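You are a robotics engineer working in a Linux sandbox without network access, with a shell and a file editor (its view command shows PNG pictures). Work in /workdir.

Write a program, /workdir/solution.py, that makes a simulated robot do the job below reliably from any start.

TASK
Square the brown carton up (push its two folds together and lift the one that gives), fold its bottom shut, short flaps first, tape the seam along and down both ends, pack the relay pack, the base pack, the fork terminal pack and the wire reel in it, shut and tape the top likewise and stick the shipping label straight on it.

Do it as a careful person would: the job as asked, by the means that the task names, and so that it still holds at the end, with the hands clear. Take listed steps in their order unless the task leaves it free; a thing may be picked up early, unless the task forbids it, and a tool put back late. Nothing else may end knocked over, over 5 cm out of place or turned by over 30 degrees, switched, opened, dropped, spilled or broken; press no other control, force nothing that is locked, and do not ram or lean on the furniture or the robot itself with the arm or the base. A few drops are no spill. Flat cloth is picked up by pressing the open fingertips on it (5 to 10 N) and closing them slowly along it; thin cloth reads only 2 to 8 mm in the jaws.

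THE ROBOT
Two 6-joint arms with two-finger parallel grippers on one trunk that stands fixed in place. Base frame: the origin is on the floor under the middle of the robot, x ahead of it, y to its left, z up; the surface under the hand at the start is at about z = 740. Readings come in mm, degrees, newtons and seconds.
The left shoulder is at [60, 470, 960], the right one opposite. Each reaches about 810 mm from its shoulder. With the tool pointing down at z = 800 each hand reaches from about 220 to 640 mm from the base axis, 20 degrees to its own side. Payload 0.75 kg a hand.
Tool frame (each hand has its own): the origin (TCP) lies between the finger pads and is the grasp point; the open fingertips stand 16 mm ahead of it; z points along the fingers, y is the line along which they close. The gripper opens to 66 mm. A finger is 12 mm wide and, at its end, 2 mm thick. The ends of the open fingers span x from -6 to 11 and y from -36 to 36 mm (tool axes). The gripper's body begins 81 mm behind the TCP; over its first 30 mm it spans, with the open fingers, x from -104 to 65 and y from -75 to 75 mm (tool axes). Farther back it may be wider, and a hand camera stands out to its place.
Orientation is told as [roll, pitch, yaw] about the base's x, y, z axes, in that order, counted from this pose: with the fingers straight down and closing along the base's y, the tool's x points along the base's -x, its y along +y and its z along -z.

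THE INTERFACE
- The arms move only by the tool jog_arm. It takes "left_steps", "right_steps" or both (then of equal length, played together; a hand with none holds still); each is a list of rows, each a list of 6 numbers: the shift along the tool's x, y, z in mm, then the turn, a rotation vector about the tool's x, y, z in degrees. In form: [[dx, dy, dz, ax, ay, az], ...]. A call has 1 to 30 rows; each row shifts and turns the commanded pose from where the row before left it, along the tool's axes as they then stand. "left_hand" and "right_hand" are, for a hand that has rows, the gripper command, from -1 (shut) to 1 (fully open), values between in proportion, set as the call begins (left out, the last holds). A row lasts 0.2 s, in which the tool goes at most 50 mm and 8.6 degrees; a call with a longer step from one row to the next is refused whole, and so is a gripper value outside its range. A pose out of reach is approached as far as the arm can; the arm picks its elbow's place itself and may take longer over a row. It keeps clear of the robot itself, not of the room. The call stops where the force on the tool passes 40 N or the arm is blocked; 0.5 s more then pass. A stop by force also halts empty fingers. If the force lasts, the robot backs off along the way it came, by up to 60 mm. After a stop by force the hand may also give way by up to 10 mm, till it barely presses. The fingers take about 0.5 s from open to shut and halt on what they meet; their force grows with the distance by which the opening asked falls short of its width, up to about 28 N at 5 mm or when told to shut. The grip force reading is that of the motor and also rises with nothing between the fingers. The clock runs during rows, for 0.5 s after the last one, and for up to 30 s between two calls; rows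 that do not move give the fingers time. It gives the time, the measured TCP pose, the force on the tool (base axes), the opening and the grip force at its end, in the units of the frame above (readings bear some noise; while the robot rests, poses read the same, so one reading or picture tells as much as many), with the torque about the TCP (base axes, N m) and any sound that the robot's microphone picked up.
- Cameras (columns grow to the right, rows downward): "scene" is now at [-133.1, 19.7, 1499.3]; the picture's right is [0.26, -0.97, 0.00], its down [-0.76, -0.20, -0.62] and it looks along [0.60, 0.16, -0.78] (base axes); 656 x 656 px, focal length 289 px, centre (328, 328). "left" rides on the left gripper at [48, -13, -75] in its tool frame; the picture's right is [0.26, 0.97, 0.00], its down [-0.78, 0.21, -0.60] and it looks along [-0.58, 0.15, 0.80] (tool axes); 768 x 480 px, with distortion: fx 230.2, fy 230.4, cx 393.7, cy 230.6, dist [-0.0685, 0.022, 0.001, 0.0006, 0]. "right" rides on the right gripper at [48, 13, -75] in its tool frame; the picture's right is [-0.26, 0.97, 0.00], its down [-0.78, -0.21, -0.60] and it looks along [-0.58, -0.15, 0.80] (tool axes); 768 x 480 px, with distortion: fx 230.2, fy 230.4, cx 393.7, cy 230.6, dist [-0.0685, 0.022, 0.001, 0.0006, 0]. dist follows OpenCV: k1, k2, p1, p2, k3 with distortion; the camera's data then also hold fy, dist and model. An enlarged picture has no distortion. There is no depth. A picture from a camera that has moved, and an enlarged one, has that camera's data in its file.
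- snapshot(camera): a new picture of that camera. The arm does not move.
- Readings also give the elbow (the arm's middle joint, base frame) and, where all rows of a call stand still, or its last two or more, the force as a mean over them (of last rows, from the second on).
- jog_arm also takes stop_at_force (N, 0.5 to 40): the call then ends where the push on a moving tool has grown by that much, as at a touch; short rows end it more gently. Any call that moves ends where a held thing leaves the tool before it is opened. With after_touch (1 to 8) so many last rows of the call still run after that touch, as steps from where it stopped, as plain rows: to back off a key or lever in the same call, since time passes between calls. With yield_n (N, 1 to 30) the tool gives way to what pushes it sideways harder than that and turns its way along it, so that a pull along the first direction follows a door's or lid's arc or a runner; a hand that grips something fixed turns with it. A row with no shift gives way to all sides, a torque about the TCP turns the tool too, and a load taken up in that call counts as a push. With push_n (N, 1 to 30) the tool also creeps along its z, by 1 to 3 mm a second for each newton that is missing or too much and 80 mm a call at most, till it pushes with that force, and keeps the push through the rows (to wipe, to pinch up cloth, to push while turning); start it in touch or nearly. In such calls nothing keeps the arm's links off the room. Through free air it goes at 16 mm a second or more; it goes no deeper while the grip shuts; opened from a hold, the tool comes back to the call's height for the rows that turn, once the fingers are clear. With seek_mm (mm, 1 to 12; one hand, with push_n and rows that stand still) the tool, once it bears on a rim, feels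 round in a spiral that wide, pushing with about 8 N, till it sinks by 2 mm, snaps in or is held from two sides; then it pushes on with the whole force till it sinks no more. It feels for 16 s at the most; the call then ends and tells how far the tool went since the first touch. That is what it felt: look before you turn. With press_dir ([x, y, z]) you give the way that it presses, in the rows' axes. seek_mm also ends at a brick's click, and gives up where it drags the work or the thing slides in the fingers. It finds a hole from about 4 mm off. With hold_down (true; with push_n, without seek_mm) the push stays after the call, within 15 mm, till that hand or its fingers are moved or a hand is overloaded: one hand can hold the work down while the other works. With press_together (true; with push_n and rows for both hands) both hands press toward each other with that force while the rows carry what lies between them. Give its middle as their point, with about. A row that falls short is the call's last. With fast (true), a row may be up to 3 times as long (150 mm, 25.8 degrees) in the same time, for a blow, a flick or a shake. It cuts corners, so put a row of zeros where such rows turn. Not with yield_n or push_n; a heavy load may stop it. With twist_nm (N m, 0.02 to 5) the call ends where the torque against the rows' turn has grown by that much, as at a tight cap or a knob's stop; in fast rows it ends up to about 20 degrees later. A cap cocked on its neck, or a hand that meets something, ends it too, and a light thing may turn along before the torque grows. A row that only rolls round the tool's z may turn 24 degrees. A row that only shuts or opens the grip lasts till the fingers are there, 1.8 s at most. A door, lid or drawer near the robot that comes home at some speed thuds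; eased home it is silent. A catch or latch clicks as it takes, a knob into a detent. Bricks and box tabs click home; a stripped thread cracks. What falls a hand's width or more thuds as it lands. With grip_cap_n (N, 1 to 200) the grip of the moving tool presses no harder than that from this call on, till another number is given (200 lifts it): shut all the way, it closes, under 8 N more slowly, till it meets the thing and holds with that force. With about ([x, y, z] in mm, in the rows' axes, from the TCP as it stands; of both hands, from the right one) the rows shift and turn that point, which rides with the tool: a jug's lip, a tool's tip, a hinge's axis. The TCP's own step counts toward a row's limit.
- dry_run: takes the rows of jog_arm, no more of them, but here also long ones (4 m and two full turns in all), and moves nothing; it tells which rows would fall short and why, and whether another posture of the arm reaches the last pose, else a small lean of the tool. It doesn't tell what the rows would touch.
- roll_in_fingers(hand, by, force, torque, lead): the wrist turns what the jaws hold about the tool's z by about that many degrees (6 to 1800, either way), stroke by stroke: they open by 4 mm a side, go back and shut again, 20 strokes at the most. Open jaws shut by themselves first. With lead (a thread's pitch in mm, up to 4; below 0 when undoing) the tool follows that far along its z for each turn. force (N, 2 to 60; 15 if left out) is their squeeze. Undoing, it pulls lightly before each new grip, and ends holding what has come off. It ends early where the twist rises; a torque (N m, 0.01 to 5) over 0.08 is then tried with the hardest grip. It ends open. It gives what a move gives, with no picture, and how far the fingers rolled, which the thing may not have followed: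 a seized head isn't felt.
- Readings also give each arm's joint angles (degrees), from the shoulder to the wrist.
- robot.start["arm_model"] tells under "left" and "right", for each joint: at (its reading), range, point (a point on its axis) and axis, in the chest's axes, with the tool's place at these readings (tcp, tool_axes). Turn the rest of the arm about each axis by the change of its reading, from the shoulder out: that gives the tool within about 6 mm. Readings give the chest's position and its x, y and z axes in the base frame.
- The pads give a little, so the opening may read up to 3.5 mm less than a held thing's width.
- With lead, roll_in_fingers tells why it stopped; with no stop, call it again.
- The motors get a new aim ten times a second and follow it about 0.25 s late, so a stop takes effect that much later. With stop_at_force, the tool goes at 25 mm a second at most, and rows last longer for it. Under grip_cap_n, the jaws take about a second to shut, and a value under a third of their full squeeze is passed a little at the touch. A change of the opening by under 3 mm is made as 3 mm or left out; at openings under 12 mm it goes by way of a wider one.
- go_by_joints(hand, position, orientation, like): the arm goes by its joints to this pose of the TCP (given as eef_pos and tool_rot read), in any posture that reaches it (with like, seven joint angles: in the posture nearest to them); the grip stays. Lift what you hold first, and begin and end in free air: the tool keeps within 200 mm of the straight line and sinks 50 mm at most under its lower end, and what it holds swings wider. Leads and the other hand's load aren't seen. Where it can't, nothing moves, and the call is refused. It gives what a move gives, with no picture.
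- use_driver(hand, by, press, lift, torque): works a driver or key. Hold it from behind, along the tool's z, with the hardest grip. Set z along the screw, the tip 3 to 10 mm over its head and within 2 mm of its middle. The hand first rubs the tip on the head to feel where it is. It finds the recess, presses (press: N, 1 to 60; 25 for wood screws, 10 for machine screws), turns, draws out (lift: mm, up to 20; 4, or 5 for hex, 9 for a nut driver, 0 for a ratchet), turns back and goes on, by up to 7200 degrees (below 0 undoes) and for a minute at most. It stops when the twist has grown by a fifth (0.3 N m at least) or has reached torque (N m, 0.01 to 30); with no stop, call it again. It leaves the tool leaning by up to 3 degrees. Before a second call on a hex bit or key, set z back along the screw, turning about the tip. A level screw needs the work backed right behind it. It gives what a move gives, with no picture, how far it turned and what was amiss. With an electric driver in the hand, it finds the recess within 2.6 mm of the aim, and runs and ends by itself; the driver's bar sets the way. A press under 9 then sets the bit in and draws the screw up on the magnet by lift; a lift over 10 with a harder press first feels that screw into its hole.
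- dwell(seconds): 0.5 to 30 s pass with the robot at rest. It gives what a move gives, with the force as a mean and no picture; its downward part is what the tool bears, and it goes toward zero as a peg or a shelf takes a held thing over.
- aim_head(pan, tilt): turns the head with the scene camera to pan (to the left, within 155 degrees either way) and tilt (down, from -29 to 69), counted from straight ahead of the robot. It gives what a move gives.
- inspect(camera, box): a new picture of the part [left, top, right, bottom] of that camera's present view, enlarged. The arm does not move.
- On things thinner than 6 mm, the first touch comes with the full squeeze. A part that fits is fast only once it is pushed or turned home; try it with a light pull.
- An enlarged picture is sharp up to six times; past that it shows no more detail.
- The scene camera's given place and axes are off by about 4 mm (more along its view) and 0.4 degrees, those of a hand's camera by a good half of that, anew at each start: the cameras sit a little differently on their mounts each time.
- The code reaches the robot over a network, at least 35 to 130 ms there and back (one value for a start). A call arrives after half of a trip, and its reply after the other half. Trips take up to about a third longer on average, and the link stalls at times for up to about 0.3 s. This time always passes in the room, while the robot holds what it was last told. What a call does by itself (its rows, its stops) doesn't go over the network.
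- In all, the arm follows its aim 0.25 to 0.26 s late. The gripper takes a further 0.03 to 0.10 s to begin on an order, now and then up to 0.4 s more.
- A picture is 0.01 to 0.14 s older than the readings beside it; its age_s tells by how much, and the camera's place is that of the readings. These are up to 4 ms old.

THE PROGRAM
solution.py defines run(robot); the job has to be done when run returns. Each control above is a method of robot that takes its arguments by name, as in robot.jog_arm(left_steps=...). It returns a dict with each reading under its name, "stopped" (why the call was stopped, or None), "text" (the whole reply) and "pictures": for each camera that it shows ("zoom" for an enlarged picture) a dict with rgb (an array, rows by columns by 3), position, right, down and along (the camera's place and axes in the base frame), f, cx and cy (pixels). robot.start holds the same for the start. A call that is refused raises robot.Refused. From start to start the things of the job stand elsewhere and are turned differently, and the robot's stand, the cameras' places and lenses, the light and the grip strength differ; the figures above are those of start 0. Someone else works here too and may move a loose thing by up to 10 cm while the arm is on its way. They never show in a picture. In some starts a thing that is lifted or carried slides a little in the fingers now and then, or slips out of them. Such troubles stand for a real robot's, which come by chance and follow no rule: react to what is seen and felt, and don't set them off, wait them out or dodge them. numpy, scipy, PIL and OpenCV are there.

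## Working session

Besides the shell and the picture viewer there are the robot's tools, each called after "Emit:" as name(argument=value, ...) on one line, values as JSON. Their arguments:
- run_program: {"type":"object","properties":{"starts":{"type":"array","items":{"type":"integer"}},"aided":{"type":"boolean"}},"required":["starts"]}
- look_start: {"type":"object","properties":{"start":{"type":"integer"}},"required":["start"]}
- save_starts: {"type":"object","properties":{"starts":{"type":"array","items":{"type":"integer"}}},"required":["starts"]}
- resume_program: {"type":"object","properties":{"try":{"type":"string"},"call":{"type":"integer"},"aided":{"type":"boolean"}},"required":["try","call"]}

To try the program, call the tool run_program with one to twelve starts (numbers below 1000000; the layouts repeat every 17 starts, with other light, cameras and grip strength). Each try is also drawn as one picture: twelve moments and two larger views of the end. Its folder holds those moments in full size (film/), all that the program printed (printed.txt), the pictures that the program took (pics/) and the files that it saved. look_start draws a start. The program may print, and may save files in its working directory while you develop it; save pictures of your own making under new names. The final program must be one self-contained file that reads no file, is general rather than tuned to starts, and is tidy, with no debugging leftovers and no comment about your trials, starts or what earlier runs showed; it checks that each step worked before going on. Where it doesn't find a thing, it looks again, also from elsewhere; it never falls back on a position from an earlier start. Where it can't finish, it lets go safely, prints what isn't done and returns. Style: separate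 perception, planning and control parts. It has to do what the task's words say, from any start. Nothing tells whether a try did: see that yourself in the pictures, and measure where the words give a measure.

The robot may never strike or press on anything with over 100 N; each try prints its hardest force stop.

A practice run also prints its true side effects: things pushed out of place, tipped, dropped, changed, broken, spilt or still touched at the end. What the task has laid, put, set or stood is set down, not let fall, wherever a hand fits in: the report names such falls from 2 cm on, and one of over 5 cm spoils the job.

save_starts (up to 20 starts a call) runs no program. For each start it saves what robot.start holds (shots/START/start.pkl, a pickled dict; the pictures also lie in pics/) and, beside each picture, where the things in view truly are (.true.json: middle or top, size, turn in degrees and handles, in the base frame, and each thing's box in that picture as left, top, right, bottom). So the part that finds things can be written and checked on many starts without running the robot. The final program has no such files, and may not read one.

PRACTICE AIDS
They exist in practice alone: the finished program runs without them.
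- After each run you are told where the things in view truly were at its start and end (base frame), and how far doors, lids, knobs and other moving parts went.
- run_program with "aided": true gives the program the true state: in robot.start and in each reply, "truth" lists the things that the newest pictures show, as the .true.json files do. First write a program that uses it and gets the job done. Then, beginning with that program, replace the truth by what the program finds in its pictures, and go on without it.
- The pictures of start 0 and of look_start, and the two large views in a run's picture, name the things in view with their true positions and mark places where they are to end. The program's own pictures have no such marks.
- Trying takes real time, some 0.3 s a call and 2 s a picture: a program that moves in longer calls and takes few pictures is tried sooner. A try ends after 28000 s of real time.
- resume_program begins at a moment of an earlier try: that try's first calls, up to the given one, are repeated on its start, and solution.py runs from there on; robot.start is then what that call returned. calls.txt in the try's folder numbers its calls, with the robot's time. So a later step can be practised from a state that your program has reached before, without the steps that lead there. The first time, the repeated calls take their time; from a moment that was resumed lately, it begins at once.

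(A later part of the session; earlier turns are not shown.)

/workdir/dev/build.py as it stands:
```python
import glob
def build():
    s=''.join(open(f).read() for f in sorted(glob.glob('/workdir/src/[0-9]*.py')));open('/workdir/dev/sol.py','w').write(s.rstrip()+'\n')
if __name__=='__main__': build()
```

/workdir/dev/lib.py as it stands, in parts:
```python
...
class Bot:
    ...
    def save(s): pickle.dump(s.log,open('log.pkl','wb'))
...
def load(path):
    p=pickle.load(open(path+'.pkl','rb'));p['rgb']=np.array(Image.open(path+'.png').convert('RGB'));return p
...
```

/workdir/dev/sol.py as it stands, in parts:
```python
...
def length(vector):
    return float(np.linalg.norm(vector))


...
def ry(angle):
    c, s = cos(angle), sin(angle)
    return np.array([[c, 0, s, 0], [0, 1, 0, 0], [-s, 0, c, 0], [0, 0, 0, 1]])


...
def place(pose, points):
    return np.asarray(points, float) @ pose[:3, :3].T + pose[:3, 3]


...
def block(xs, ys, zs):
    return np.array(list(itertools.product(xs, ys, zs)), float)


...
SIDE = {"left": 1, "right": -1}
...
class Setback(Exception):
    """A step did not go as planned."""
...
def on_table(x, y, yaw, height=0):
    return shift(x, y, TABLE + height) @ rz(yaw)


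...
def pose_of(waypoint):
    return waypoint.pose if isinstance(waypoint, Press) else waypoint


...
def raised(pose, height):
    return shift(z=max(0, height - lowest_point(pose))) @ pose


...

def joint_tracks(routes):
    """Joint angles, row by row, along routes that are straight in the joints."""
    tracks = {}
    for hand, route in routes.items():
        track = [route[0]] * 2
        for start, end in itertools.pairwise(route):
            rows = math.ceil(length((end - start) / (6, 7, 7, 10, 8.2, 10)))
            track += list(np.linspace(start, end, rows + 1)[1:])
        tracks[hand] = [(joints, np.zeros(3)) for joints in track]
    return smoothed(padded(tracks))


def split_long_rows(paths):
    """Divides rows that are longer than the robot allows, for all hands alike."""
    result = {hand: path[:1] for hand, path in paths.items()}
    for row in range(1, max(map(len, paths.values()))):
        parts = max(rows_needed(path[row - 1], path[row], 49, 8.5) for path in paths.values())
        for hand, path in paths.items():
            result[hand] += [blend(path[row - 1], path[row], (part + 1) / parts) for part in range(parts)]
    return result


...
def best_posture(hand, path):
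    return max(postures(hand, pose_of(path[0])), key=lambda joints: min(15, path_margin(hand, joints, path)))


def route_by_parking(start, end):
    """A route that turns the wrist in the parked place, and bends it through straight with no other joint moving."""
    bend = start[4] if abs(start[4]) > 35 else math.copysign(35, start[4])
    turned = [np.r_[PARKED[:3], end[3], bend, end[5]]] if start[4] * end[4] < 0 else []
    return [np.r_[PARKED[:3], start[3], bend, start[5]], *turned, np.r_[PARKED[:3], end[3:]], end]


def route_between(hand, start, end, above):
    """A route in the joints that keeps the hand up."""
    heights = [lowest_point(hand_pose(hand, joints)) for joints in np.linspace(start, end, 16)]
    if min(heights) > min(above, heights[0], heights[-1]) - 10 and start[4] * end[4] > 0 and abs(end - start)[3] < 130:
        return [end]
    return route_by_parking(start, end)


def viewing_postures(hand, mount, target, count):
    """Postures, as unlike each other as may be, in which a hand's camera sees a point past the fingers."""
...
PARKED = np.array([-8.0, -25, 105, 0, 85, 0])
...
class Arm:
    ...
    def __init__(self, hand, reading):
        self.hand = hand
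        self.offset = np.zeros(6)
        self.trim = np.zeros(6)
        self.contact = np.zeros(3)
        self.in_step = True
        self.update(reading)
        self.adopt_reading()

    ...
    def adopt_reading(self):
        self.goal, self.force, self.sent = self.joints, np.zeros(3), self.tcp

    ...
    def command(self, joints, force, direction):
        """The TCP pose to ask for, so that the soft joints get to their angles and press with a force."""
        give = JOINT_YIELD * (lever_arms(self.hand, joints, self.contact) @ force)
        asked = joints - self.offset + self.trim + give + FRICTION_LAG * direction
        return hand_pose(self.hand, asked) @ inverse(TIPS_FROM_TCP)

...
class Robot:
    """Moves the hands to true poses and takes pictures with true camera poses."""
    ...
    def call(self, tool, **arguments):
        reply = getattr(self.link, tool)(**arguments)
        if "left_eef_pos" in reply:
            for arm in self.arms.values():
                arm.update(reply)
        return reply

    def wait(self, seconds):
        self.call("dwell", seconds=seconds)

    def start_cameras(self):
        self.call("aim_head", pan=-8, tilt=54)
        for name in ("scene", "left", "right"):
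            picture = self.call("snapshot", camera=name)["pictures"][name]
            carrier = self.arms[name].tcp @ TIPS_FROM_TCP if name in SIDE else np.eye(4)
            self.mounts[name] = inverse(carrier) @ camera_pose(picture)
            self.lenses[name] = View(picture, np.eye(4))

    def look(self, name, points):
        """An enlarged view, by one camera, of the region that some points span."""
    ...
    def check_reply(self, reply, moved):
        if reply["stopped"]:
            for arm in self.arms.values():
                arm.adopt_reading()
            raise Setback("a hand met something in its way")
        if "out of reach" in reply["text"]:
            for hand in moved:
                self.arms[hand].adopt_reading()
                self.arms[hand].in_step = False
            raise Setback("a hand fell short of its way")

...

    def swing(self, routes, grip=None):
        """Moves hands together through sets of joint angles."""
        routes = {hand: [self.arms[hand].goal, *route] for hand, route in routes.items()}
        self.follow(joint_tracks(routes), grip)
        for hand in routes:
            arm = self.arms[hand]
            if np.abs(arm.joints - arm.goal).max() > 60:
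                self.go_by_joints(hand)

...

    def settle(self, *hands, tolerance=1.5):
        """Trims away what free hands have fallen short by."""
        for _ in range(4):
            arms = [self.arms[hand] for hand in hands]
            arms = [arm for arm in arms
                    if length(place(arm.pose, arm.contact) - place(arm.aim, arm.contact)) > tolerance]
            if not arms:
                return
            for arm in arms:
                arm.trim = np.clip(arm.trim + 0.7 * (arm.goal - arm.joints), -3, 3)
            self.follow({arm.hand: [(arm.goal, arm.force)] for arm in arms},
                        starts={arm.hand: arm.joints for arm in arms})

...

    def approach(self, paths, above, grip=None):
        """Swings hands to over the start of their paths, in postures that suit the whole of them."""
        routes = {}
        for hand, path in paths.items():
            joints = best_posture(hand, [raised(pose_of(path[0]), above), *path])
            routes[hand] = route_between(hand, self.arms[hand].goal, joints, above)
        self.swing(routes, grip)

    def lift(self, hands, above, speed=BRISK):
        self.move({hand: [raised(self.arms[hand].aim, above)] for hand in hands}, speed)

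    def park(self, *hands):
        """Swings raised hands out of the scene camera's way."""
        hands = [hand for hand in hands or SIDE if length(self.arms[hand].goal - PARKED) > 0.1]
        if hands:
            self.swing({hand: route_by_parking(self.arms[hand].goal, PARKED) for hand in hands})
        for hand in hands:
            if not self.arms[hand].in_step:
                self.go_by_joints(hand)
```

```bash
cd /workdir && python3 - <<'E'
import pickle,glob
for f in sorted(glob.glob('runs/*/log.pkl'))[-30:]:
    L=pickle.load(open(f,'rb'))
    for i,e in enumerate(L):
        if e['name']=='go_by_joints':
            print(f,i,e['kw']['hand'],[round(v) for v in L[i-1]['r'].get(e['kw']['hand']+'_joint angles',[])],[round(v) for v in e['kw']['like']],[round(v) for v in e['r'][e['kw']['hand']+'_joint angles']],round(e['r']['clock']-L[i-1]['r'].get('clock',0),1))
E
```

```text
runs/033_start10/log.pkl 34 left [8, 28, 0, 103, 54, 58, -118] [8, 14, 0, 92, 46, 73, -97] [8, 16, 0, 93, 46, 73, -98] 1.1
runs/033_start10/log.pkl 35 right [24, 11, 0, 107, 23, 52, 20] [24, 4, 0, 86, 19, 78, 31] [24, 5, 0, 88, 19, 77, 30] 1.2
runs/033_start10/log.pkl 36 left [8, 16, 0, 93, 46, 73, -98] [74, 7, 0, 113, -60, 59, 92] [73, 8, 0, 113, -59, 59, 92] 3.2
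runs/033_start10/log.pkl 37 right [24, 5, 0, 87, 19, 78, 30] [80, 12, 0, 105, -57, 66, 120] [80, 12, 0, 106, -56, 66, 120] 2.2
runs/033_start10/log.pkl 44 left [46, 40, 0, 50, 20, 106, 49] [46, 40, 0, 51, 18, 106, 48] [46, 41, 0, 51, 19, 106, 49] 1.0
runs/034_start10/log.pkl 34 left [8, 28, 0, 103, 54, 58, -118] [8, 14, 0, 92, 46, 73, -97] [8, 16, 0, 93, 46, 73, -98] 1.1
runs/034_start10/log.pkl 35 right [24, 11, 0, 107, 23, 52, 20] [24, 4, 0, 86, 19, 78, 31] [24, 5, 0, 88, 19, 77, 30] 1.2
runs/034_start10/log.pkl 36 left [8, 16, 0, 93, 46, 73, -98] [74, 7, 0, 113, -60, 59, 92] [73, 8, 0, 113, -59, 59, 92] 3.2
runs/034_start10/log.pkl 37 right [24, 5, 0, 87, 19, 78, 30] [80, 12, 0, 105, -57, 66, 120] [80, 12, 0, 106, -56, 66, 120] 2.2
runs/034_start10/log.pkl 44 left [46, 40, 0, 50, 20, 106, 49] [46, 40, 0, 51, 18, 106, 48] [46, 41, 0, 51, 19, 106, 49] 1.0
runs/035_start10/log.pkl 34 left [8, 28, 0, 103, 54, 58, -118] [8, 14, 0, 92, 46, 73, -97] [8, 16, 0, 93, 46, 73, -98] 1.1
runs/035_start10/log.pkl 35 right [24, 11, 0, 107, 23, 52, 20] [24, 4, 0, 86, 19, 78, 31] [24, 5, 0, 88, 19, 77, 30] 1.2
runs/035_start10/log.pkl 36 left [8, 16, 0, 93, 46, 73, -98] [74, 7, 0, 113, -60, 59, 92] [73, 8, 0, 113, -59, 59, 92] 3.2
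runs/035_start10/log.pkl 37 right [24, 5, 0, 87, 19, 78, 30] [80, 12, 0, 105, -57, 66, 120] [80, 12, 0, 106, -56, 66, 120] 2.2
runs/035_start10/log.pkl 44 left [46, 40, 0, 50, 20, 106, 49] [46, 40, 0, 51, 18, 106, 48] [46, 41, 0, 51, 19, 106, 49] 1.0
runs/035_start10/log.pkl 97 right [20, 44, 0, 16, 40, 87, 150] [20, 45, 0, 15, 40, 88, 151] [20, 45, 0, 17, 40, 87, 150] 0.8
runs/036_start10/log.pkl 34 left [8, 28, 0, 103, 54, 58, -118] [8, 14, 0, 92, 46, 73, -97] [8, 16, 0, 93, 46, 73, -98] 1.1
runs/036_start10/log.pkl 35 right [24, 11, 0, 107, 23, 52, 20] [24, 4, 0, 86, 19, 78, 31] [24, 5, 0, 88, 19, 77, 30] 1.2
runs/036_start10/log.pkl 36 left [8, 16, 0, 93, 46, 73, -98] [74, 7, 0, 113, -60, 59, 92] [73, 8, 0, 113, -59, 59, 92] 3.2
runs/036_start10/log.pkl 37 right [24, 5, 0, 87, 19, 78, 30] [80, 12, 0, 105, -57, 66, 120] [80, 12, 0, 106, -56, 66, 120] 2.2
runs/036_start10/log.pkl 44 left [46, 40, 0, 50, 20, 106, 49] [46, 40, 0, 51, 18, 106, 48] [46, 41, 0, 51, 19, 106, 49] 1.0
runs/037_start10/log.pkl 34 left [8, 28, 0, 103, 54, 58, -118] [8, 14, 0, 92, 46, 73, -97] [8, 16, 0, 93, 46, 73, -98] 1.1
runs/037_start10/log.pkl 35 right [24, 11, 0, 107, 23, 52, 20] [24, 4, 0, 86, 19, 78, 31] [24, 5, 0, 88, 19, 77, 30] 1.2
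runs/037_start10/log.pkl 36 left [8, 16, 0, 93, 46, 73, -98] [74, 7, 0, 113, -60, 59, 92] [73, 8, 0, 113, -59, 59, 92] 3.2
runs/037_start10/log.pkl 37 right [24, 5, 0, 87, 19, 78, 30] [80, 12, 0, 105, -57, 66, 120] [80, 12, 0, 106, -56, 66, 120] 2.2
runs/037_start10/log.pkl 44 left [46, 40, 0, 50, 20, 106, 49] [46, 40, 0, 51, 18, 106, 48] [46, 41, 0, 51, 19, 106, 49] 1.0
runs/038_start10/log.pkl 34 left [8, 28, 0, 103, 54, 58, -118] [8, 14, 0, 92, 46, 73, -97] [8, 16, 0, 93, 46, 73, -98] 1.1
runs/038_start10/log.pkl 35 right [24, 11, 0, 107, 23, 52, 20] [24, 4, 0, 86, 19, 78, 31] [24, 5, 0, 88, 19, 77, 30] 1.2
runs/038_start10/log.pkl 36 left [8, 16, 0, 93, 46, 73, -98] [74, 7, 0, 113, -60, 59, 92] [73, 8, 0, 113, -59, 59, 92] 3.2
runs/038_start10/log.pkl 37 right [24, 5, 0, 87, 19, 78, 30] [80, 12, 0, 105, -57, 66, 120] [80, 12, 0, 106, -56, 66, 120] 2.2
runs/038_start10/log.pkl 44 left [46, 40, 0, 50, 20, 106, 49] [46, 40, 0, 51, 18, 106, 48] [46, 41, 0, 51, 19, 106, 49] 1.0
runs/039_start10/log.pkl 34 left [8, 28, 0, 103, 54, 58, -118] [8, 14, 0, 92, 46, 73, -97] [8, 16, 0, 93, 46, 73, -98] 1.1
runs/039_start10/log.pkl 35 right [24, 11, 0, 107, 23, 52, 20] [24, 4, 0, 86, 19, 78, 31] [24, 5, 0, 88, 19, 77, 30] 1.2
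runs/039_start10/log.pkl 36 left [8, 16, 0, 93, 46, 73, -98] [74, 7, 0, 113, -60, 59, 92] [73, 8, 0, 113, -59, 59, 92] 3.2
runs/039_start10/log.pkl 37 right [24, 5, 0, 87, 19, 78, 30] [80, 12, 0, 105, -57, 66, 120] [80, 12, 0, 106, -56, 66, 120] 2.2
runs/039_start10/log.pkl 44 left [46, 40, 0, 50, 20, 106, 49] [46, 40, 0, 51, 18, 106, 48] [46, 41, 0, 51, 19, 106, 49] 1.0
runs/040_start10/log.pkl 34 left [8, 28, 0, 103, 54, 58, -118] [8, 14, 0, 92, 46, 73, -97] [8, 16, 0, 93, 46, 73, -98] 1.1
runs/040_start10/log.pkl 35 right [24, 11, 0, 107, 23, 52, 20] [24, 4, 0, 86, 19, 78, 31] [24, 5, 0, 88, 19, 77, 30] 1.2
runs/040_start10/log.pkl 36 left [8, 16, 0, 93, 46, 73, -98] [74, 7, 0, 113, -60, 59, 92] [73, 8, 0, 113, -59, 59, 92] 3.2
runs/040_start10/log.pkl 37 right [24, 5, 0, 87, 19, 78, 30] [80, 12, 0, 105, -57, 66, 120] [80, 12, 0, 106, -56, 66, 120] 2.2
runs/040_start10/log.pkl 44 left [46, 40, 0, 50, 20, 106, 49] [46, 40, 0, 51, 18, 106, 48] [46, 41, 0, 51, 19, 106, 49] 1.0
runs/041_start10/log.pkl 34 left [8, 28, 0, 103, 54, 58, -118] [8, 14, 0, 92, 46, 73, -97] [8, 16, 0, 93, 46, 73, -98] 1.1
runs/041_start10/log.pkl 35 right [24, 11, 0, 107, 23, 52, 20] [24, 4, 0, 86, 19, 78, 31] [24, 5, 0, 88, 19, 77, 30] 1.2
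runs/041_start10/log.pkl 36 left [8, 16, 0, 93, 46, 73, -98] [74, 7, 0, 113, -60, 59, 92] [73, 8, 0, 113, -59, 59, 92] 3.2
runs/041_start10/log.pkl 37 right [24, 5, 0, 87, 19, 78, 30] [80, 12, 0, 105, -57, 66, 120] [80, 12, 0, 106, -56, 66, 120] 2.2
runs/041_start10/log.pkl 44 left [46, 40, 0, 50, 20, 106, 49] [46, 40, 0, 51, 18, 106, 48] [46, 41, 0, 51, 19, 106, 49] 1.0
runs/042_start10/log.pkl 34 left [8, 28, 0, 103, 54, 58, -118] [8, 14, 0, 92, 46, 73, -97] [8, 16, 0, 93, 46, 73, -98] 1.1
runs/042_start10/log.pkl 35 right [24, 11, 0, 107, 23, 52, 20] [24, 4, 0, 86, 19, 78, 31] [24, 5, 0, 88, 19, 77, 30] 1.2
runs/042_start10/log.pkl 36 left [8, 16, 0, 93, 46, 73, -98] [74, 7, 0, 113, -60, 59, 92] [73, 8, 0, 113, -59, 59, 92] 3.2
runs/042_start10/log.pkl 37 right [24, 5, 0, 87, 19, 78, 30] [80, 12, 0, 105, -57, 66, 120] [80, 12, 0, 106, -56, 66, 120] 2.2
runs/042_start10/log.pkl 44 left [46, 40, 0, 50, 20, 106, 49] [46, 40, 0, 51, 18, 106, 48] [46, 41, 0, 51, 19, 106, 49] 1.0
runs/043_start10/log.pkl 34 left [8, 28, 0, 103, 54, 58, -118] [8, 14, 0, 92, 46, 73, -97] [8, 16, 0, 93, 46, 73, -98] 1.1
runs/043_start10/log.pkl 35 right [24, 11, 0, 107, 23, 52, 20] [24, 4, 0, 86, 19, 78, 31] [24, 5, 0, 88, 19, 77, 30] 1.2
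runs/043_start10/log.pkl 36 left [8, 16, 0, 93, 46, 73, -98] [74, 7, 0, 113, -60, 59, 92] [73, 8, 0, 113, -59, 59, 92] 3.2
runs/043_start10/log.pkl 37 right [24, 5, 0, 87, 19, 78, 30] [80, 12, 0, 105, -57, 66, 120] [80, 12, 0, 106, -56, 66, 120] 2.2
runs/043_start10/log.pkl 44 left [46, 40, 0, 50, 20, 106, 49] [46, 40, 0, 51, 18, 106, 48] [46, 41, 0, 51, 19, 106, 49] 1.0
runs/044_start10/log.pkl 34 left [8, 28, 0, 103, 54, 58, -118] [8, 14, 0, 92, 46, 73, -97] [8, 16, 0, 93, 46, 73, -98] 1.1
runs/044_start10/log.pkl 35 right [24, 11, 0, 107, 23, 52, 20] [24, 4, 0, 86, 19, 78, 31] [24, 5, 0, 88, 19, 77, 30] 1.2
runs/044_start10/log.pkl 36 left [8, 16, 0, 93, 46, 73, -98] [74, 7, 0, 113, -60, 59, 92] [73, 8, 0, 113, -59, 59, 92] 3.2
runs/044_start10/log.pkl 37 right [24, 5, 0, 87, 19, 78, 30] [80, 12, 0, 105, -57, 66, 120] [80, 12, 0, 106, -56, 66, 120] 2.2
runs/044_start10/log.pkl 44 left [46, 40, 0, 50, 20, 106, 49] [46, 40, 0, 51, 18, 106, 48] [46, 41, 0, 51, 19, 106, 49] 1.0
runs/045_start10/log.pkl 34 left [8, 28, 0, 103, 54, 58, -118] [8, 14, 0, 92, 46, 73, -97] [8, 16, 0, 93, 46, 73, -98] 1.1
runs/045_start10/log.pkl 35 right [24, 11, 0, 107, 23, 52, 20] [24, 4, 0, 86, 19, 78, 31] [24, 5, 0, 88, 19, 77, 30] 1.2
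runs/045_start10/log.pkl 36 left [8, 16, 0, 93, 46, 73, -98] [74, 7, 0, 113, -60, 59, 92] [73, 8, 0, 113, -59, 59, 92] 3.2
runs/045_start10/log.pkl 37 right [24, 5, 0, 87, 19, 78, 30] [80, 12, 0, 105, -57, 66, 120] [80, 12, 0, 106, -56, 66, 120] 2.2
runs/045_start10/log.pkl 44 left [46, 40, 0, 50, 20, 106, 49] [46, 40, 0, 51, 18, 106, 48] [46, 41, 0, 51, 19, 106, 49] 1.0
runs/046_start10/log.pkl 34 left [8, 28, 0, 103, 54, 58, -118] [8, 14, 0, 92, 46, 73, -97] [8, 16, 0, 93, 46, 73, -98] 1.1
runs/046_start10/log.pkl 35 right [24, 11, 0, 107, 23, 52, 20] [24, 4, 0, 86, 19, 78, 31] [24, 5, 0, 88, 19, 77, 30] 1.2
runs/046_start10/log.pkl 36 left [8, 16, 0, 93, 46, 73, -98] [74, 7, 0, 113, -60, 59, 92] [73, 8, 0, 113, -59, 59, 92] 3.2
runs/046_start10/log.pkl 37 right [24, 5, 0, 87, 19, 78, 30] [80, 12, 0, 105, -57, 66, 120] [80, 12, 0, 106, -56, 66, 120] 2.2
runs/046_start10/log.pkl 44 left [46, 40, 0, 50, 20, 106, 49] [46, 40, 0, 51, 18, 106, 48] [46, 41, 0, 51, 19, 106, 49] 1.0
runs/047_start10/log.pkl 34 left [8, 28, 0, 103, 54, 58, -118] [8, 14, 0, 92, 46, 73, -97] [8, 16, 0, 93, 46, 73, -98] 1.1
runs/047_start10/log.pkl 35 right [24, 11, 0, 107, 23, 52, 20] [24, 4, 0, 86, 19, 78, 31] [24, 5, 0, 88, 19, 77, 30] 1.2
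runs/047_start10/log.pkl 36 left [8, 16, 0, 93, 46, 73, -98] [74, 7, 0, 113, -60, 59, 92] [73, 8, 0, 113, -59, 59, 92] 3.2
runs/047_start10/log.pkl 37 right [24, 5, 0, 87, 19, 78, 30] [80, 12, 0, 105, -57, 66, 120] [80, 12, 0, 106, -56, 66, 120] 2.2
runs/047_start10/log.pkl 44 left [46, 40, 0, 50, 20, 106, 49] [46, 40, 0, 51, 18, 106, 48] [46, 41, 0, 51, 19, 106, 49] 1.0
runs/048_start10/log.pkl 34 left [8, 28, 0, 103, 54, 58, -118] [8, 14, 0, 92, 46, 73, -97] [8, 16, 0, 93, 46, 73, -98] 1.1
runs/048_start10/log.pkl 35 right [24, 11, 0, 107, 23, 52, 20] [24, 4, 0, 86, 19, 78, 31] [24, 5, 0, 88, 19, 77, 30] 1.2
runs/048_start10/log.pkl 36 left [8, 16, 0, 93, 46, 73, -98] [74, 7, 0, 113, -60, 59, 92] [73, 8, 0, 113, -59, 59, 92] 3.2
runs/048_start10/log.pkl 37 right [24, 5, 0, 87, 19, 78, 30] [80, 12, 0, 105, -57, 66, 120] [80, 12, 0, 106, -56, 66, 120] 2.2
runs/048_start10/log.pkl 44 left [46, 40, 0, 50, 20, 106, 49] [46, 40, 0, 51, 18, 106, 48] [46, 41, 0, 51, 19, 106, 49] 1.0
runs/049_start10/log.pkl 34 left [8, 28, 0, 103, 54, 58, -118] [8, 14, 0, 92, 46, 73, -97] [8, 16, 0, 93, 46, 73, -98] 1.1
runs/049_start10/log.pkl 35 right [24, 11, 0, 107, 23, 52, 20] [24, 4, 0, 86, 19, 78, 31] [24, 5, 0, 88, 19, 77, 30] 1.2
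runs/049_start10/log.pkl 36 left [8, 16, 0, 93, 46, 73, -98] [74, 7, 0, 113, -60, 59, 92] [73, 8, 0, 113, -59, 59, 92] 3.2
runs/049_start10/log.pkl 37 right [24, 5, 0, 87, 19, 78, 30] [80, 12, 0, 105, -57, 66, 120] [80, 12, 0, 106, -56, 66, 120] 2.2
runs/049_start10/log.pkl 44 left [46, 40, 0, 50, 20, 106, 49] [46, 40, 0, 51, 18, 106, 48] [46, 41, 0, 51, 19, 106, 49] 1.0
runs/050_start10/log.pkl 34 left [8, 28, 0, 103, 54, 58, -118] [8, 14, 0, 92, 46, 73, -97] [8, 16, 0, 93, 46, 73, -98] 1.1
runs/050_start10/log.pkl 35 right [24, 11, 0, 107, 23, 52, 20] [24, 4, 0, 86, 19, 78, 31] [24, 5, 0, 88, 19, 77, 30] 1.2
runs/050_start10/log.pkl 36 left [8, 16, 0, 93, 46, 73, -98] [74, 7, 0, 113, -60, 59, 92] [73, 8, 0, 113, -59, 59, 92] 3.2
runs/050_start10/log.pkl 37 right [24, 5, 0, 87, 19, 78, 30] [80, 12, 0, 105, -57, 66, 120] [80, 12, 0, 106, -56, 66, 120] 2.2
runs/050_start10/log.pkl 44 left [46, 40, 0, 50, 20, 106, 49] [46, 40, 0, 51, 18, 106, 48] [46, 41, 0, 51, 19, 106, 49] 1.0
runs/051_start10/log.pkl 34 left [8, 28, 0, 103, 54, 58, -118] [8, 14, 0, 92, 46, 73, -97] [8, 16, 0, 93, 46, 73, -98] 1.1
runs/051_start10/log.pkl 35 right [24, 11, 0, 107, 23, 52, 20] [24, 4, 0, 86, 19, 78, 31] [24, 5, 0, 88, 19, 77, 30] 1.2
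runs/051_start10/log.pkl 36 left [8, 16, 0, 93, 46, 73, -98] [74, 7, 0, 113, -60, 59, 92] [73, 8, 0, 113, -59, 59, 92] 3.2
runs/051_start10/log.pkl 37 right [24, 5, 0, 87, 19, 78, 30] [80, 12, 0, 105, -57, 66, 120] [80, 12, 0, 106, -56, 66, 120] 2.2
runs/051_start10/log.pkl 44 left [46, 40, 0, 50, 20, 106, 49] [46, 40, 0, 51, 18, 106, 48] [46, 41, 0, 51, 19, 106, 49] 1.0
runs/052_start10/log.pkl 34 left [8, 28, 0, 103, 54, 58, -118] [8, 14, 0, 92, 46, 73, -97] [8, 16, 0, 93, 46, 73, -98] 1.1
runs/052_start10/log.pkl 35 right [24, 11, 0, 107, 23, 52, 20] [24, 4, 0, 86, 19, 78, 31] [24, 5, 0, 88, 19, 77, 30] 1.2
runs/052_start10/log.pkl 36 left [8, 16, 0, 93, 46, 73, -98] [74, 7, 0, 113, -60, 59, 92] [73, 8, 0, 113, -59, 59, 92] 3.2
runs/052_start10/log.pkl 37 right [24, 5, 0, 87, 19, 78, 30] [80, 12, 0, 105, -57, 66, 120] [80, 12, 0, 106, -56, 66, 120] 2.2
runs/052_start10/log.pkl 44 left [46, 40, 0, 50, 20, 106, 49] [46, 40, 0, 51, 18, 106, 48] [46, 41, 0, 51, 19, 106, 49] 1.0
runs/053_start10/log.pkl 34 left [8, 28, 0, 103, 54, 58, -118] [8, 14, 0, 92, 46, 73, -97] [8, 16, 0, 93, 46, 73, -98] 1.1
runs/053_start10/log.pkl 35 right [24, 11, 0, 107, 23, 52, 20] [24, 4, 0, 86, 19, 78, 31] [24, 5, 0, 88, 19, 77, 30] 1.2
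runs/053_start10/log.pkl 36 left [8, 16, 0, 93, 46, 73, -98] [74, 7, 0, 113, -60, 59, 92] [73, 8, 0, 113, -59, 59, 92] 3.2
runs/053_start10/log.pkl 37 right [24, 5, 0, 87, 19, 78, 30] [80, 12, 0, 105, -57, 66, 120] [80, 12, 0, 106, -56, 66, 120] 2.2
runs/053_start10/log.pkl 44 left [46, 40, 0, 50, 20, 106, 49] [46, 40, 0, 51, 18, 106, 48] [46, 41, 0, 51, 19, 106, 49] 1.0
runs/054_start10/log.pkl 34 left [8, 28, 0, 103, 54, 58, -118] [8, 14, 0, 92, 46, 73, -97] [8, 16, 0, 93, 46, 73, -98] 1.1
runs/054_start10/log.pkl 35 right [24, 11, 0, 107, 23, 52, 20] [24, 4, 0, 86, 19, 78, 31] [24, 5, 0, 88, 19, 77, 30] 1.2
runs/054_start10/log.pkl 36 left [8, 16, 0, 93, 46, 73, -98] [74, 7, 0, 113, -60, 59, 92] [73, 8, 0, 113, -59, 59, 92] 3.2
runs/054_start10/log.pkl 37 right [24, 5, 0, 87, 19, 78, 30] [80, 12, 0, 105, -57, 66, 120] [80, 12, 0, 106, -56, 66, 120] 2.2
runs/054_start10/log.pkl 44 left [46, 40, 0, 50, 20, 106, 49] [46, 40, 0, 51, 18, 106, 48] [46, 41, 0, 51, 19, 106, 49] 1.0
runs/055_start10/log.pkl 34 left [8, 28, 0, 103, 54, 58, -118] [8, 14, 0, 92, 46, 73, -97] [8, 16, 0, 93, 46, 73, -98] 1.1
runs/055_start10/log.pkl 35 right [24, 11, 0, 107, 23, 52, 20] [24, 4, 0, 86, 19, 78, 31] [24, 5, 0, 88, 19, 77, 30] 1.2
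runs/055_start10/log.pkl 36 left [8, 16, 0, 93, 46, 73, -98] [74, 7, 0, 113, -60, 59, 92] [73, 8, 0, 113, -59, 59, 92] 3.2
runs/055_start10/log.pkl 37 right [24, 5, 0, 87, 19, 78, 30] [80, 12, 0, 105, -57, 66, 120] [80, 12, 0, 106, -56, 66, 120] 2.2
runs/055_start10/log.pkl 44 left [46, 40, 0, 50, 20, 106, 49] [46, 40, 0, 51, 18, 106, 48] [46, 41, 0, 51, 19, 106, 49] 1.0
runs/056_start10/log.pkl 34 left [8, 28, 0, 103, 54, 58, -118] [8, 14, 0, 92, 46, 73, -97] [8, 16, 0, 93, 46, 73, -98] 1.1
runs/056_start10/log.pkl 35 right [24, 11, 0, 107, 23, 52, 20] [24, 4, 0, 86, 19, 78, 31] [24, 5, 0, 88, 19, 77, 30] 1.2
runs/056_start10/log.pkl 36 left [8, 16, 0, 93, 46, 73, -98] [74, 7, 0, 113, -60, 59, 92] [73, 8, 0, 113, -59, 59, 92] 3.2
runs/056_start10/log.pkl 37 right [24, 5, 0, 87, 19, 78, 30] [80, 12, 0, 105, -57, 66, 120] [80, 12, 0, 106, -56, 66, 120] 2.2
runs/056_start10/log.pkl 44 left [46, 40, 0, 50, 20, 106, 49] [46, 40, 0, 51, 18, 106, 48] [46, 41, 0, 51, 19, 106, 49] 1.0
runs/057_start10/log.pkl 34 left [8, 28, 0, 103, 54, 58, -118] [8, 14, 0, 92, 46, 73, -97] [8, 16, 0, 93, 46, 73, -98] 1.1
runs/057_start10/log.pkl 35 right [24, 11, 0, 107, 23, 52, 20] [24, 4, 0, 86, 19, 78, 31] [24, 5, 0, 88, 19, 77, 30] 1.2
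runs/057_start10/log.pkl 36 left [8, 16, 0, 93, 46, 73, -98] [74, 7, 0, 113, -60, 59, 92] [73, 8, 0, 113, -59, 59, 92] 3.2
runs/057_start10/log.pkl 37 right [24, 5, 0, 87, 19, 78, 30] [80, 12, 0, 105, -57, 66, 120] [80, 12, 0, 106, -56, 66, 120] 2.2
runs/057_start10/log.pkl 44 left [46, 40, 0, 50, 20, 106, 49] [46, 40, 0, 51, 18, 106, 48] [46, 41, 0, 51, 19, 106, 49] 1.0
```

```bash
cd /workdir && python3 - <<'E'
import re
p='src/50_control.py';s=open(p).read()
a=s.index('    def swing(');b=s.index('    def settle(')
s=s[:a]+'''    def swing(self, hand, route, splits=2):
        """Moves a hand through sets of joint angles, in smaller steps where a step is refused."""
        arm = self.arms[hand]
        for joints in route:
            arm.trim, arm.force = np.zeros(6), np.zeros(3)
            tcp = arm.command(joints, arm.force, 0)
            turn = Rotation.from_matrix((tcp @ ry(180))[:3, :3]).as_euler("xyz", degrees=True)
            try:
                reply = self.call("go_by_joints", hand=hand, position=tcp[:3, 3].tolist(), orientation=turn.tolist(),
                                  like=np.insert(joints - arm.offset, 2, 0).tolist())
            except self.link.Refused as refusal:
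                if not splits:
                    raise Setback(f"the {hand} arm cannot take up its posture") from refusal
                self.swing(hand, [(arm.goal + joints) / 2, joints], splits - 1)
            else:
                arm.goal, arm.sent = joints, tcp
                self.check_reply(reply, [hand])

'''+s[b:]
s=s.replace('''                self.arms[hand].adopt_reading()
                self.arms[hand].in_step = False
''','''                self.arms[hand].adopt_reading()
''').replace('''        self.in_step = True
''','')
a=s.index('    def approach(');b=s.index('    def lift(')
s=s[:a]+'''    def approach(self, paths, above):
        """Swings hands to over the start of their paths, in postures that suit the whole of them."""
        for hand, path in paths.items():
            joints = best_posture(hand, [raised(pose_of(path[0]), above), *path])
            self.swing(hand, route_between(hand, self.arms[hand].goal, joints, above))

'''+s[b:]
a=s.index('        hands = [hand for hand in hands or SIDE if')
s=s[:a]+'''        for hand in hands or SIDE:
            if length(self.arms[hand].goal - PARKED) > 0.1:
                self.swing(hand, route_by_parking(self.arms[hand].goal, PARKED))


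'''
open(p,'w').write(s)
p='src/40_planning.py';s=open(p).read()
a=s.index('def joint_tracks');b=s.index('def split_long_rows')
s=s[:a]+s[b:]
a=s.index('def route_by_parking');b=s.index('def route_between')
s=s[:a]+'''def route_by_parking(start, end):
    """A route that turns the wrist only in the parked place."""
    route = [start, np.r_[PARKED[:3], start[3:]], np.r_[PARKED[:3], end[3:]], end]
    return [joints for before, joints in itertools.pairwise(route) if length(joints - before) > 0.1]


'''+s[b:]
open(p,'w').write(s)
E
cat > solution.py <<'E'
import sys,pickle,time; sys.path.insert(0,'/workdir/dev')
from sol import *
def run(robot):
    t0=time.time();r=Robot(robot);truth={};call=r.call
    def spy(tool,**k):
        try: o=call(tool,**k)
        except robot.Refused as e: print('refused',str(e)[:150]);raise
        for t in o.get('truth') or []: truth[t['name']]=t
        if tool=='go_by_joints':
            e=np.abs(np.array(o[k['hand']+'_joint angles'])-k['like']).max()
            if e>3: print('off',np.round(k['like']),o[k['hand']+'_joint angles'])
        return o
    r.call=spy
    r.lift(SIDE,1000);r.park();r.start_cameras()
    D=dict(wide=r.look('scene',block((200,760),(-820,520),(740,))),truth=truth,lenses=r.lenses,mounts=r.mounts)
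    t=truth['brown carton'];C=on_table(*t['centre'][:2],t['yaw']+90)
    D['flat']=r.look('scene',place(C,block((-170,170),(-300,150),(0,))))
    D['items']=r.look('scene',block((230,720),(-200,450),(740,)))
    t=truth['red tape gun'];D['gun']=r.look('scene',place(on_table(*t['centre'][:2],t['yaw']),block((-190,190),(-120,120),(0,60))))
    for n in ('relay pack','base pack','fork terminal pack','wire reel','label feeder'):
        s=120 if 'feeder' in n else 80
        D[n]=r.look('scene',truth[n]['centre']+block((-s,s),(-s,s),(0,)))
    for h in SIDE:
        D[h]=[]
        for q in viewing_postures(h,r.mounts[h],place(C,(0,-75,0)),6):
            r.swing(h,route_between(h,r.arms[h].goal,q,900));r.wait(.5)
            D[h].append((r.arms[h].joints,r.look(h,place(C,block((-190,190),(-330,180),(0,))))))
        r.park(h)
    pickle.dump(D,open('D.pkl','wb'));print(round(time.time()-t0))
E
python3 dev/build.py
```

```text
(no output)
```

Emit:
run_program(starts=[0,2,4,8], aided=true)

```text
start 0: the program ran to its end; ended at 99 s after 66 calls; force stops 0; side effects: none; picture: runs/062_start0/film.png
truly, at the start (base frame, mm): brown carton middle [361.0, -85.0, 742.0], turned -67.0 degrees; relay pack middle [320.0, 122.0, 759.0], turned -98.0 degrees; brown carton inside top [320.0, -102.0, 818.0], turned -67.0 degrees; base pack middle [352.0, 351.0, 757.0], turned 74.0 degrees; fork terminal pack middle [435.0, 147.0, 755.0], turned -51.0 degrees; wire reel middle [389.0, 238.0, 758.0], turned 102.0 degrees; shipping label middle [569.0, 158.0, 815.0], turned -100.0 degrees; brown carton left bottom flap middle [269.0, -85.0, 748.0], turned to 0.0 degrees (shut 90.0, open 0.0); brown carton left wall middle [348.0, -52.0, 748.0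], turned to 2.0 degrees (shut 90.0, open 0.0); brown carton front bottom flap middle [279.0, -119.0, 742.0], turned to 0.0 degrees (shut 90.0, open 0.0); brown carton back bottom flap middle [336.0, -257.0, 751.0], turned to 0.0 degrees (shut 90.0, open 0.0); brown carton back wall middle [419.0, -223.0, 751.0], turned to 178.0 degrees (shut 90.0, open 0.0); brown carton left top flap middle [426.0, -20.0, 748.0], turned to 0.0 degrees (shut 90.0, open 0.0); brown carton front top flap middle [443.0, -51.0, 742.0], turned to 0.0 degrees (shut 90.0, open 0.0); brown carton back top flap middle [501.0, -189.0, 751.0], turned to 0.0 degrees (shut 90.0, open 0.0); label feeder middle [595.0, 153.0, 777.0], turned -100.0 degrees
truly, at the end (base frame, mm): relay pack middle [320.0, 122.0, 759.0], turned -98.0 degrees; brown carton inside top [320.0, -102.0, 818.0], turned -67.0 degrees; base pack middle [352.0, 351.0, 757.0], turned 74.0 degrees; fork terminal pack middle [435.0, 147.0, 755.0], turned -51.0 degrees; wire reel middle [389.0, 238.0, 758.0], turned 102.0 degrees; shipping label middle [569.0, 158.0, 815.0], turned -100.0 degrees; red tape gun middle [467.0, -494.0, 769.0], turned 10.0 degrees; brown carton right bottom flap middle [354.0, -288.0, 744.0], turned to -0.0 degrees (shut 90.0, open 0.0); brown carton back bottom flap middle [336.0, -257.0, 751.0], turned to 0.0 degrees (shut 90.0, open 0.0)
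truly, parts that move: brown carton left bottom flap turns from 90 (shut) to 0 (open) degrees: 0 at the start, 0 to 0 on the way, 0 at the end; brown carton left wall turns from 90 (shut) to 0 (open) degrees: 2 at the start, 2 to 2 on the way, 2 at the end; brown carton front bottom flap turns from 90 (shut) to 0 (open) degrees: 0 at the start, 0 to 0 on the way, 0 at the end; brown carton back bottom flap turns from 90 (shut) to 0 (open) degrees: 0 at the start, 0 to 0 on the way, 0 at the end; brown carton back wall turns from 90 (shut) to 0 (open) degrees: 178 at the start, 178 to 178 on the way, 178 at the end; brown carton left top flap turns from 90 (shut) to 0 (open) degrees: 0 at the start, 0 to 0 on the way, 0 at the end; brown carton front top flap turns from 90 (shut) to 0 (open) degrees: 0 at the start, 0 to 0 on the way, 0 at the end; brown carton back top flap turns from 90 (shut) to 0 (open) degrees: 0 at the start, 0 to 0 on the way, 0 at the end
70

start 2: the program ran to its end; ended at 99 s after 64 calls; force stops 0; side effects: none; picture: runs/062_start2/film.png
truly, at the start (base frame, mm): brown carton middle [450.0, -225.0, 742.0], turned -90.0 degrees; relay pack middle [348.0, -65.0, 759.0], turned -176.0 degrees; brown carton inside top [405.0, -225.0, 818.0], turned -90.0 degrees; base pack middle [324.0, 39.0, 757.0], turned 8.0 degrees; fork terminal pack middle [480.0, 166.0, 755.0], turned 121.0 degrees; wire reel middle [430.0, 78.0, 758.0], turned 77.0 degrees; shipping label middle [580.0, 10.0, 815.0], turned -90.0 degrees; brown carton left bottom flap middle [365.0, -190.0, 748.0], turned to 0.0 degrees (shut 90.0, open 0.0); brown carton front bottom flap middle [361.0, -225.0, 742.0], turned to 0.0 degrees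 (shut 90.0, open 0.0); brown carton left wall middle [450.0, -190.0, 748.0], turned to 2.0 degrees (shut 90.0, open 0.0); label feeder middle [606.0, 10.0, 777.0], turned -90.0 degrees; brown carton back bottom flap middle [361.0, -375.0, 751.0], turned to 0.0 degrees (shut 90.0, open 0.0); brown carton left top flap middle [535.0, -190.0, 748.0], turned to 0.0 degrees (shut 90.0, open 0.0); brown carton back wall middle [450.0, -375.0, 751.0], turned to 178.0 degrees (shut 90.0, open 0.0); brown carton front top flap middle [539.0, -225.0, 742.0], turned to 0.0 degrees (shut 90.0, open 0.0); brown carton back top flap middle [539.0, -375.0, 751.0], turned to 0.0 degrees (shut 90.0, open 0.0)
truly, at the end (base frame, mm): brown carton middle [450.0, -225.0, 742.0], turned -90.0 degrees; relay pack middle [348.0, -65.0, 759.0], turned -176.0 degrees; brown carton inside top [405.0, -225.0, 818.0], turned -90.0 degrees; base pack middle [324.0, 39.0, 757.0], turned 8.0 degrees; fork terminal pack middle [480.0, 166.0, 755.0], turned 121.0 degrees; wire reel middle [430.0, 78.0, 758.0], turned 77.0 degrees; shipping label middle [580.0, 10.0, 815.0], turned -90.0 degrees; brown carton back bottom flap middle [361.0, -375.0, 751.0], turned to 0.0 degrees (shut 90.0, open 0.0); red tape gun middle [479.0, -616.0, 769.0], turned 10.0 degrees; brown carton back wall middle [450.0, -375.0, 751.0], turned to 178.0 degrees (shut 90.0, open 0.0); brown carton back top flap middle [539.0, -375.0, 751.0], turned to 0.0 degrees (shut 90.0, open 0.0)
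truly, parts that move: brown carton left bottom flap turns from 90 (shut) to 0 (open) degrees: 0 at the start, 0 to 0 on the way, 0 at the end; brown carton front bottom flap turns from 90 (shut) to 0 (open) degrees: 0 at the start, 0 to 0 on the way, 0 at the end; brown carton left wall turns from 90 (shut) to 0 (open) degrees: 2 at the start, 2 to 2 on the way, 2 at the end; brown carton back bottom flap turns from 90 (shut) to 0 (open) degrees: 0 at the start, 0 to 0 on the way, 0 at the end; brown carton left top flap turns from 90 (shut) to 0 (open) degrees: 0 at the start, 0 to 0 on the way, 0 at the end; brown carton back wall turns from 90 (shut) to 0 (open) degrees: 178 at the start, 178 to 178 on the way, 178 at the end; brown carton front top flap turns from 90 (shut) to 0 (open) degrees: 0 at the start, 0 to 0 on the way, 0 at the end; brown carton back top flap turns from 90 (shut) to 0 (open) degrees: 0 at the start, 0 to 0 on the way, 0 at the end
68

start 4: the program crashed; ended at 10 s after 17 calls; force stops 0; side effects: none; picture: runs/062_start4/film.png
truly, at the start (base frame, mm): brown carton middle [414.0, -238.0, 742.0], turned -99.0 degrees; relay pack middle [636.0, -118.0, 759.0], turned 175.0 degrees; brown carton inside top [370.0, -230.0, 818.0], turned -99.0 degrees; base pack middle [348.0, 24.0, 757.0], turned -43.0 degrees; fork terminal pack middle [461.0, -66.0, 755.0], turned -109.0 degrees; wire reel middle [461.0, 164.0, 758.0], turned -27.0 degrees; shipping label middle [587.0, 10.0, 815.0], turned -91.0 degrees; brown carton back wall middle [389.0, -385.0, 751.0], turned to 178.0 degrees (shut 90.0, open 0.0); brown carton back top flap middle [477.0, -400.0, 751.0], turned to 0.0 degrees (shut 90.0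, open 0.0); brown carton back bottom flap middle [301.0, -371.0, 751.0], turned to 0.0 degrees (shut 90.0, open 0.0); brown carton front top flap middle [501.0, -252.0, 742.0], turned to 0.0 degrees (shut 90.0, open 0.0); brown carton left wall middle [419.0, -203.0, 748.0], turned to 2.0 degrees (shut 90.0, open 0.0); brown carton front bottom flap middle [326.0, -223.0, 742.0], turned to 0.0 degrees (shut 90.0, open 0.0); brown carton left top flap middle [503.0, -217.0, 748.0], turned to 0.0 degrees (shut 90.0, open 0.0); brown carton left bottom flap middle [336.0, -189.0, 748.0], turned to 0.0 degrees (shut 90.0, open 0.0); red tape gun middle [570.0, -647.0, 769.0], turned -1.0 degrees
truly, at the end (base frame, mm): relay pack middle [636.0, -118.0, 759.0], turned 175.0 degrees; brown carton inside top [370.0, -230.0, 818.0], turned -99.0 degrees; base pack middle [348.0, 24.0, 757.0], turned -43.0 degrees; fork terminal pack middle [461.0, -66.0, 755.0], turned -109.0 degrees; wire reel middle [461.0, 164.0, 758.0], turned -27.0 degrees; shipping label middle [587.0, 10.0, 815.0], turned -91.0 degrees; brown carton back wall middle [389.0, -385.0, 751.0], turned to 178.0 degrees (shut 90.0, open 0.0); brown carton back bottom flap middle [301.0, -371.0, 751.0], turned to 0.0 degrees (shut 90.0, open 0.0); brown carton back top flap middle [477.0, -400.0, 751.0], turned to 0.0 degrees (shut 90.0, open 0.0)
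truly, parts that move: brown carton back wall turns from 90 (shut) to 0 (open) degrees: 178 at the start, 178 to 178 on the way, 178 at the end; brown carton back top flap turns from 90 (shut) to 0 (open) degrees: 0 at the start, 0 to 0 on the way, 0 at the end; brown carton back bottom flap turns from 90 (shut) to 0 (open) degrees: 0 at the start, 0 to 0 on the way, 0 at the end; brown carton front top flap turns from 90 (shut) to 0 (open) degrees: 0 at the start, 0 to 0 on the way, 0 at the end; brown carton left wall turns from 90 (shut) to 0 (open) degrees: 2 at the start, 2 to 2 on the way, 2 at the end; brown carton front bottom flap turns from 90 (shut) to 0 (open) degrees: 0 at the start, 0 to 0 on the way, 0 at the end; brown carton left top flap turns from 90 (shut) to 0 (open) degrees: 0 at the start, 0 to 0 on the way, 0 at the end; brown carton left bottom flap turns from 90 (shut) to 0 (open) degrees: 0 at the start, 0 to 0 on the way, 0 at the end
Traceback (most recent call last):
  File "solution.py", line 22, in run
    D[n]=r.look('scene',truth[n]['centre']+block((-s,s),(-s,s),(0,)))
                        ~~~~~^^^
KeyError: 'label feeder'

start 8: the program ran to its end; ended at 102 s after 66 calls; force stops 0; side effects: none; picture: runs/062_start8/film.png
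truly, at the start (base frame, mm): brown carton middle [481.0, -288.0, 742.0], turned -61.0 degrees; relay pack middle [367.0, -64.0, 759.0], turned -46.0 degrees; brown carton inside top [442.0, -309.0, 818.0], turned -61.0 degrees; base pack middle [334.0, 59.0, 757.0], turned 152.0 degrees; fork terminal pack middle [491.0, -82.0, 755.0], turned -110.0 degrees; wire reel middle [426.0, 81.0, 758.0], turned -173.0 degrees; shipping label middle [606.0, -61.0, 815.0], turned -92.0 degrees; brown carton left bottom flap middle [390.0, -298.0, 748.0], turned to 0.0 degrees (shut 90.0, open 0.0); brown carton front bottom flap middle [403.0, -331.0, 742.0], turned to 0.0 degrees (shut 90.0, open 0.0); brown carton left wall middle [464.0, -257.0, 748.0], turned to 2.0 degrees (shut 90.0, open 0.0); brown carton back bottom flap middle [475.0, -462.0, 751.0], turned to 0.0 degrees (shut 90.0, open 0.0); brown carton left top flap middle [539.0, -216.0, 748.0], turned to 0.0 degrees (shut 90.0, open 0.0); brown carton back wall middle [553.0, -419.0, 751.0], turned to 178.0 degrees (shut 90.0, open 0.0); brown carton front top flap middle [559.0, -245.0, 742.0], turned to 0.0 degrees (shut 90.0, open 0.0); brown carton back top flap middle [631.0, -377.0, 751.0], turned to -0.0 degrees (shut 90.0, open 0.0); label feeder middle [632.0, -62.0, 777.0], turned -92.0 degrees
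truly, at the end (base frame, mm): brown carton middle [481.0, -288.0, 742.0], turned -61.0 degrees; relay pack middle [367.0, -64.0, 759.0], turned -46.0 degrees; brown carton inside top [442.0, -309.0, 818.0], turned -61.0 degrees; base pack middle [334.0, 59.0, 757.0], turned 152.0 degrees; fork terminal pack middle [491.0, -82.0, 755.0], turned -110.0 degrees; wire reel middle [426.0, 81.0, 758.0], turned -173.0 degrees; shipping label middle [606.0, -61.0, 815.0], turned -92.0 degrees; brown carton back bottom flap middle [475.0, -462.0, 751.0], turned to 0.0 degrees (shut 90.0, open 0.0); brown carton front bottom flap middle [403.0, -331.0, 742.0], turned to 0.0 degrees (shut 90.0, open 0.0); brown carton left bottom flap middle [390.0, -298.0, 748.0], turned to 0.0 degrees (shut 90.0, open 0.0); red tape gun middle [510.0, -655.0, 769.0], turned 13.0 degrees; brown carton back wall middle [553.0, -419.0, 751.0], turned to 178.0 degrees (shut 90.0, open 0.0)
truly, parts that move: brown carton left bottom flap turns from 90 (shut) to 0 (open) degrees: 0 at the start, 0 to 0 on the way, 0 at the end; brown carton front bottom flap turns from 90 (shut) to 0 (open) degrees: 0 at the start, 0 to 0 on the way, 0 at the end; brown carton left wall turns from 90 (shut) to 0 (open) degrees: 2 at the start, 2 to 2 on the way, 2 at the end; brown carton back bottom flap turns from 90 (shut) to 0 (open) degrees: 0 at the start, 0 to 0 on the way, 0 at the end; brown carton left top flap turns from 90 (shut) to 0 (open) degrees: 0 at the start, 0 to 0 on the way, 0 at the end; brown carton back wall turns from 90 (shut) to 0 (open) degrees: 178 at the start, 178 to 178 on the way, 178 at the end; brown carton front top flap turns from 90 (shut) to 0 (open) degrees: 0 at the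 start, 0 to 0 on the way, 0 at the end; brown carton back top flap turns from 90 (shut) to 0 (open) degrees: -0 at the start, -0 to -0 on the way, -0 at the end
71
```

```bash
cd /workdir && cat > dev/d.py <<'E'
import sys,pickle,glob;sys.path.insert(0,'/workdir/dev')
import build;build.build()
from sol import *
import sol
from PIL import Image,ImageDraw
np.set_printoptions(precision=2,suppress=True,linewidth=170)
def loadD(pat='06[02]*'): return {f.split('/')[-2]:pickle.load(open(f,'rb')) for f in sorted(glob.glob(f'/workdir/runs/{pat}/D.pkl'))}
def mont(ims,cols,w,out='/workdir/v/a.png'):
    ims=[Image.fromarray(np.clip(i,0,255).astype(np.uint8)).convert('RGB') for i in ims];ims=[i.resize((w,int(i.height*w/i.width)),Image.LANCZOS) for i in ims]
    rows=[ims[i:i+cols] for i in range(0,len(ims),cols)];H=[max(i.height for i in r) for r in rows]
    W=Image.new('RGB',(cols*w,sum(H)))
    for k,i in enumerate(ims): W.paste(i,((k%cols)*w,sum(H[:k//cols])))
    W.save(out)
E
cd dev && python3 - <<'E'
from d import *
DD=loadD('062*')
mont([D[k].rgb for D in DD.values() for k in ('wide','items','gun')],3,600)
E
```

```text
(no output)
```

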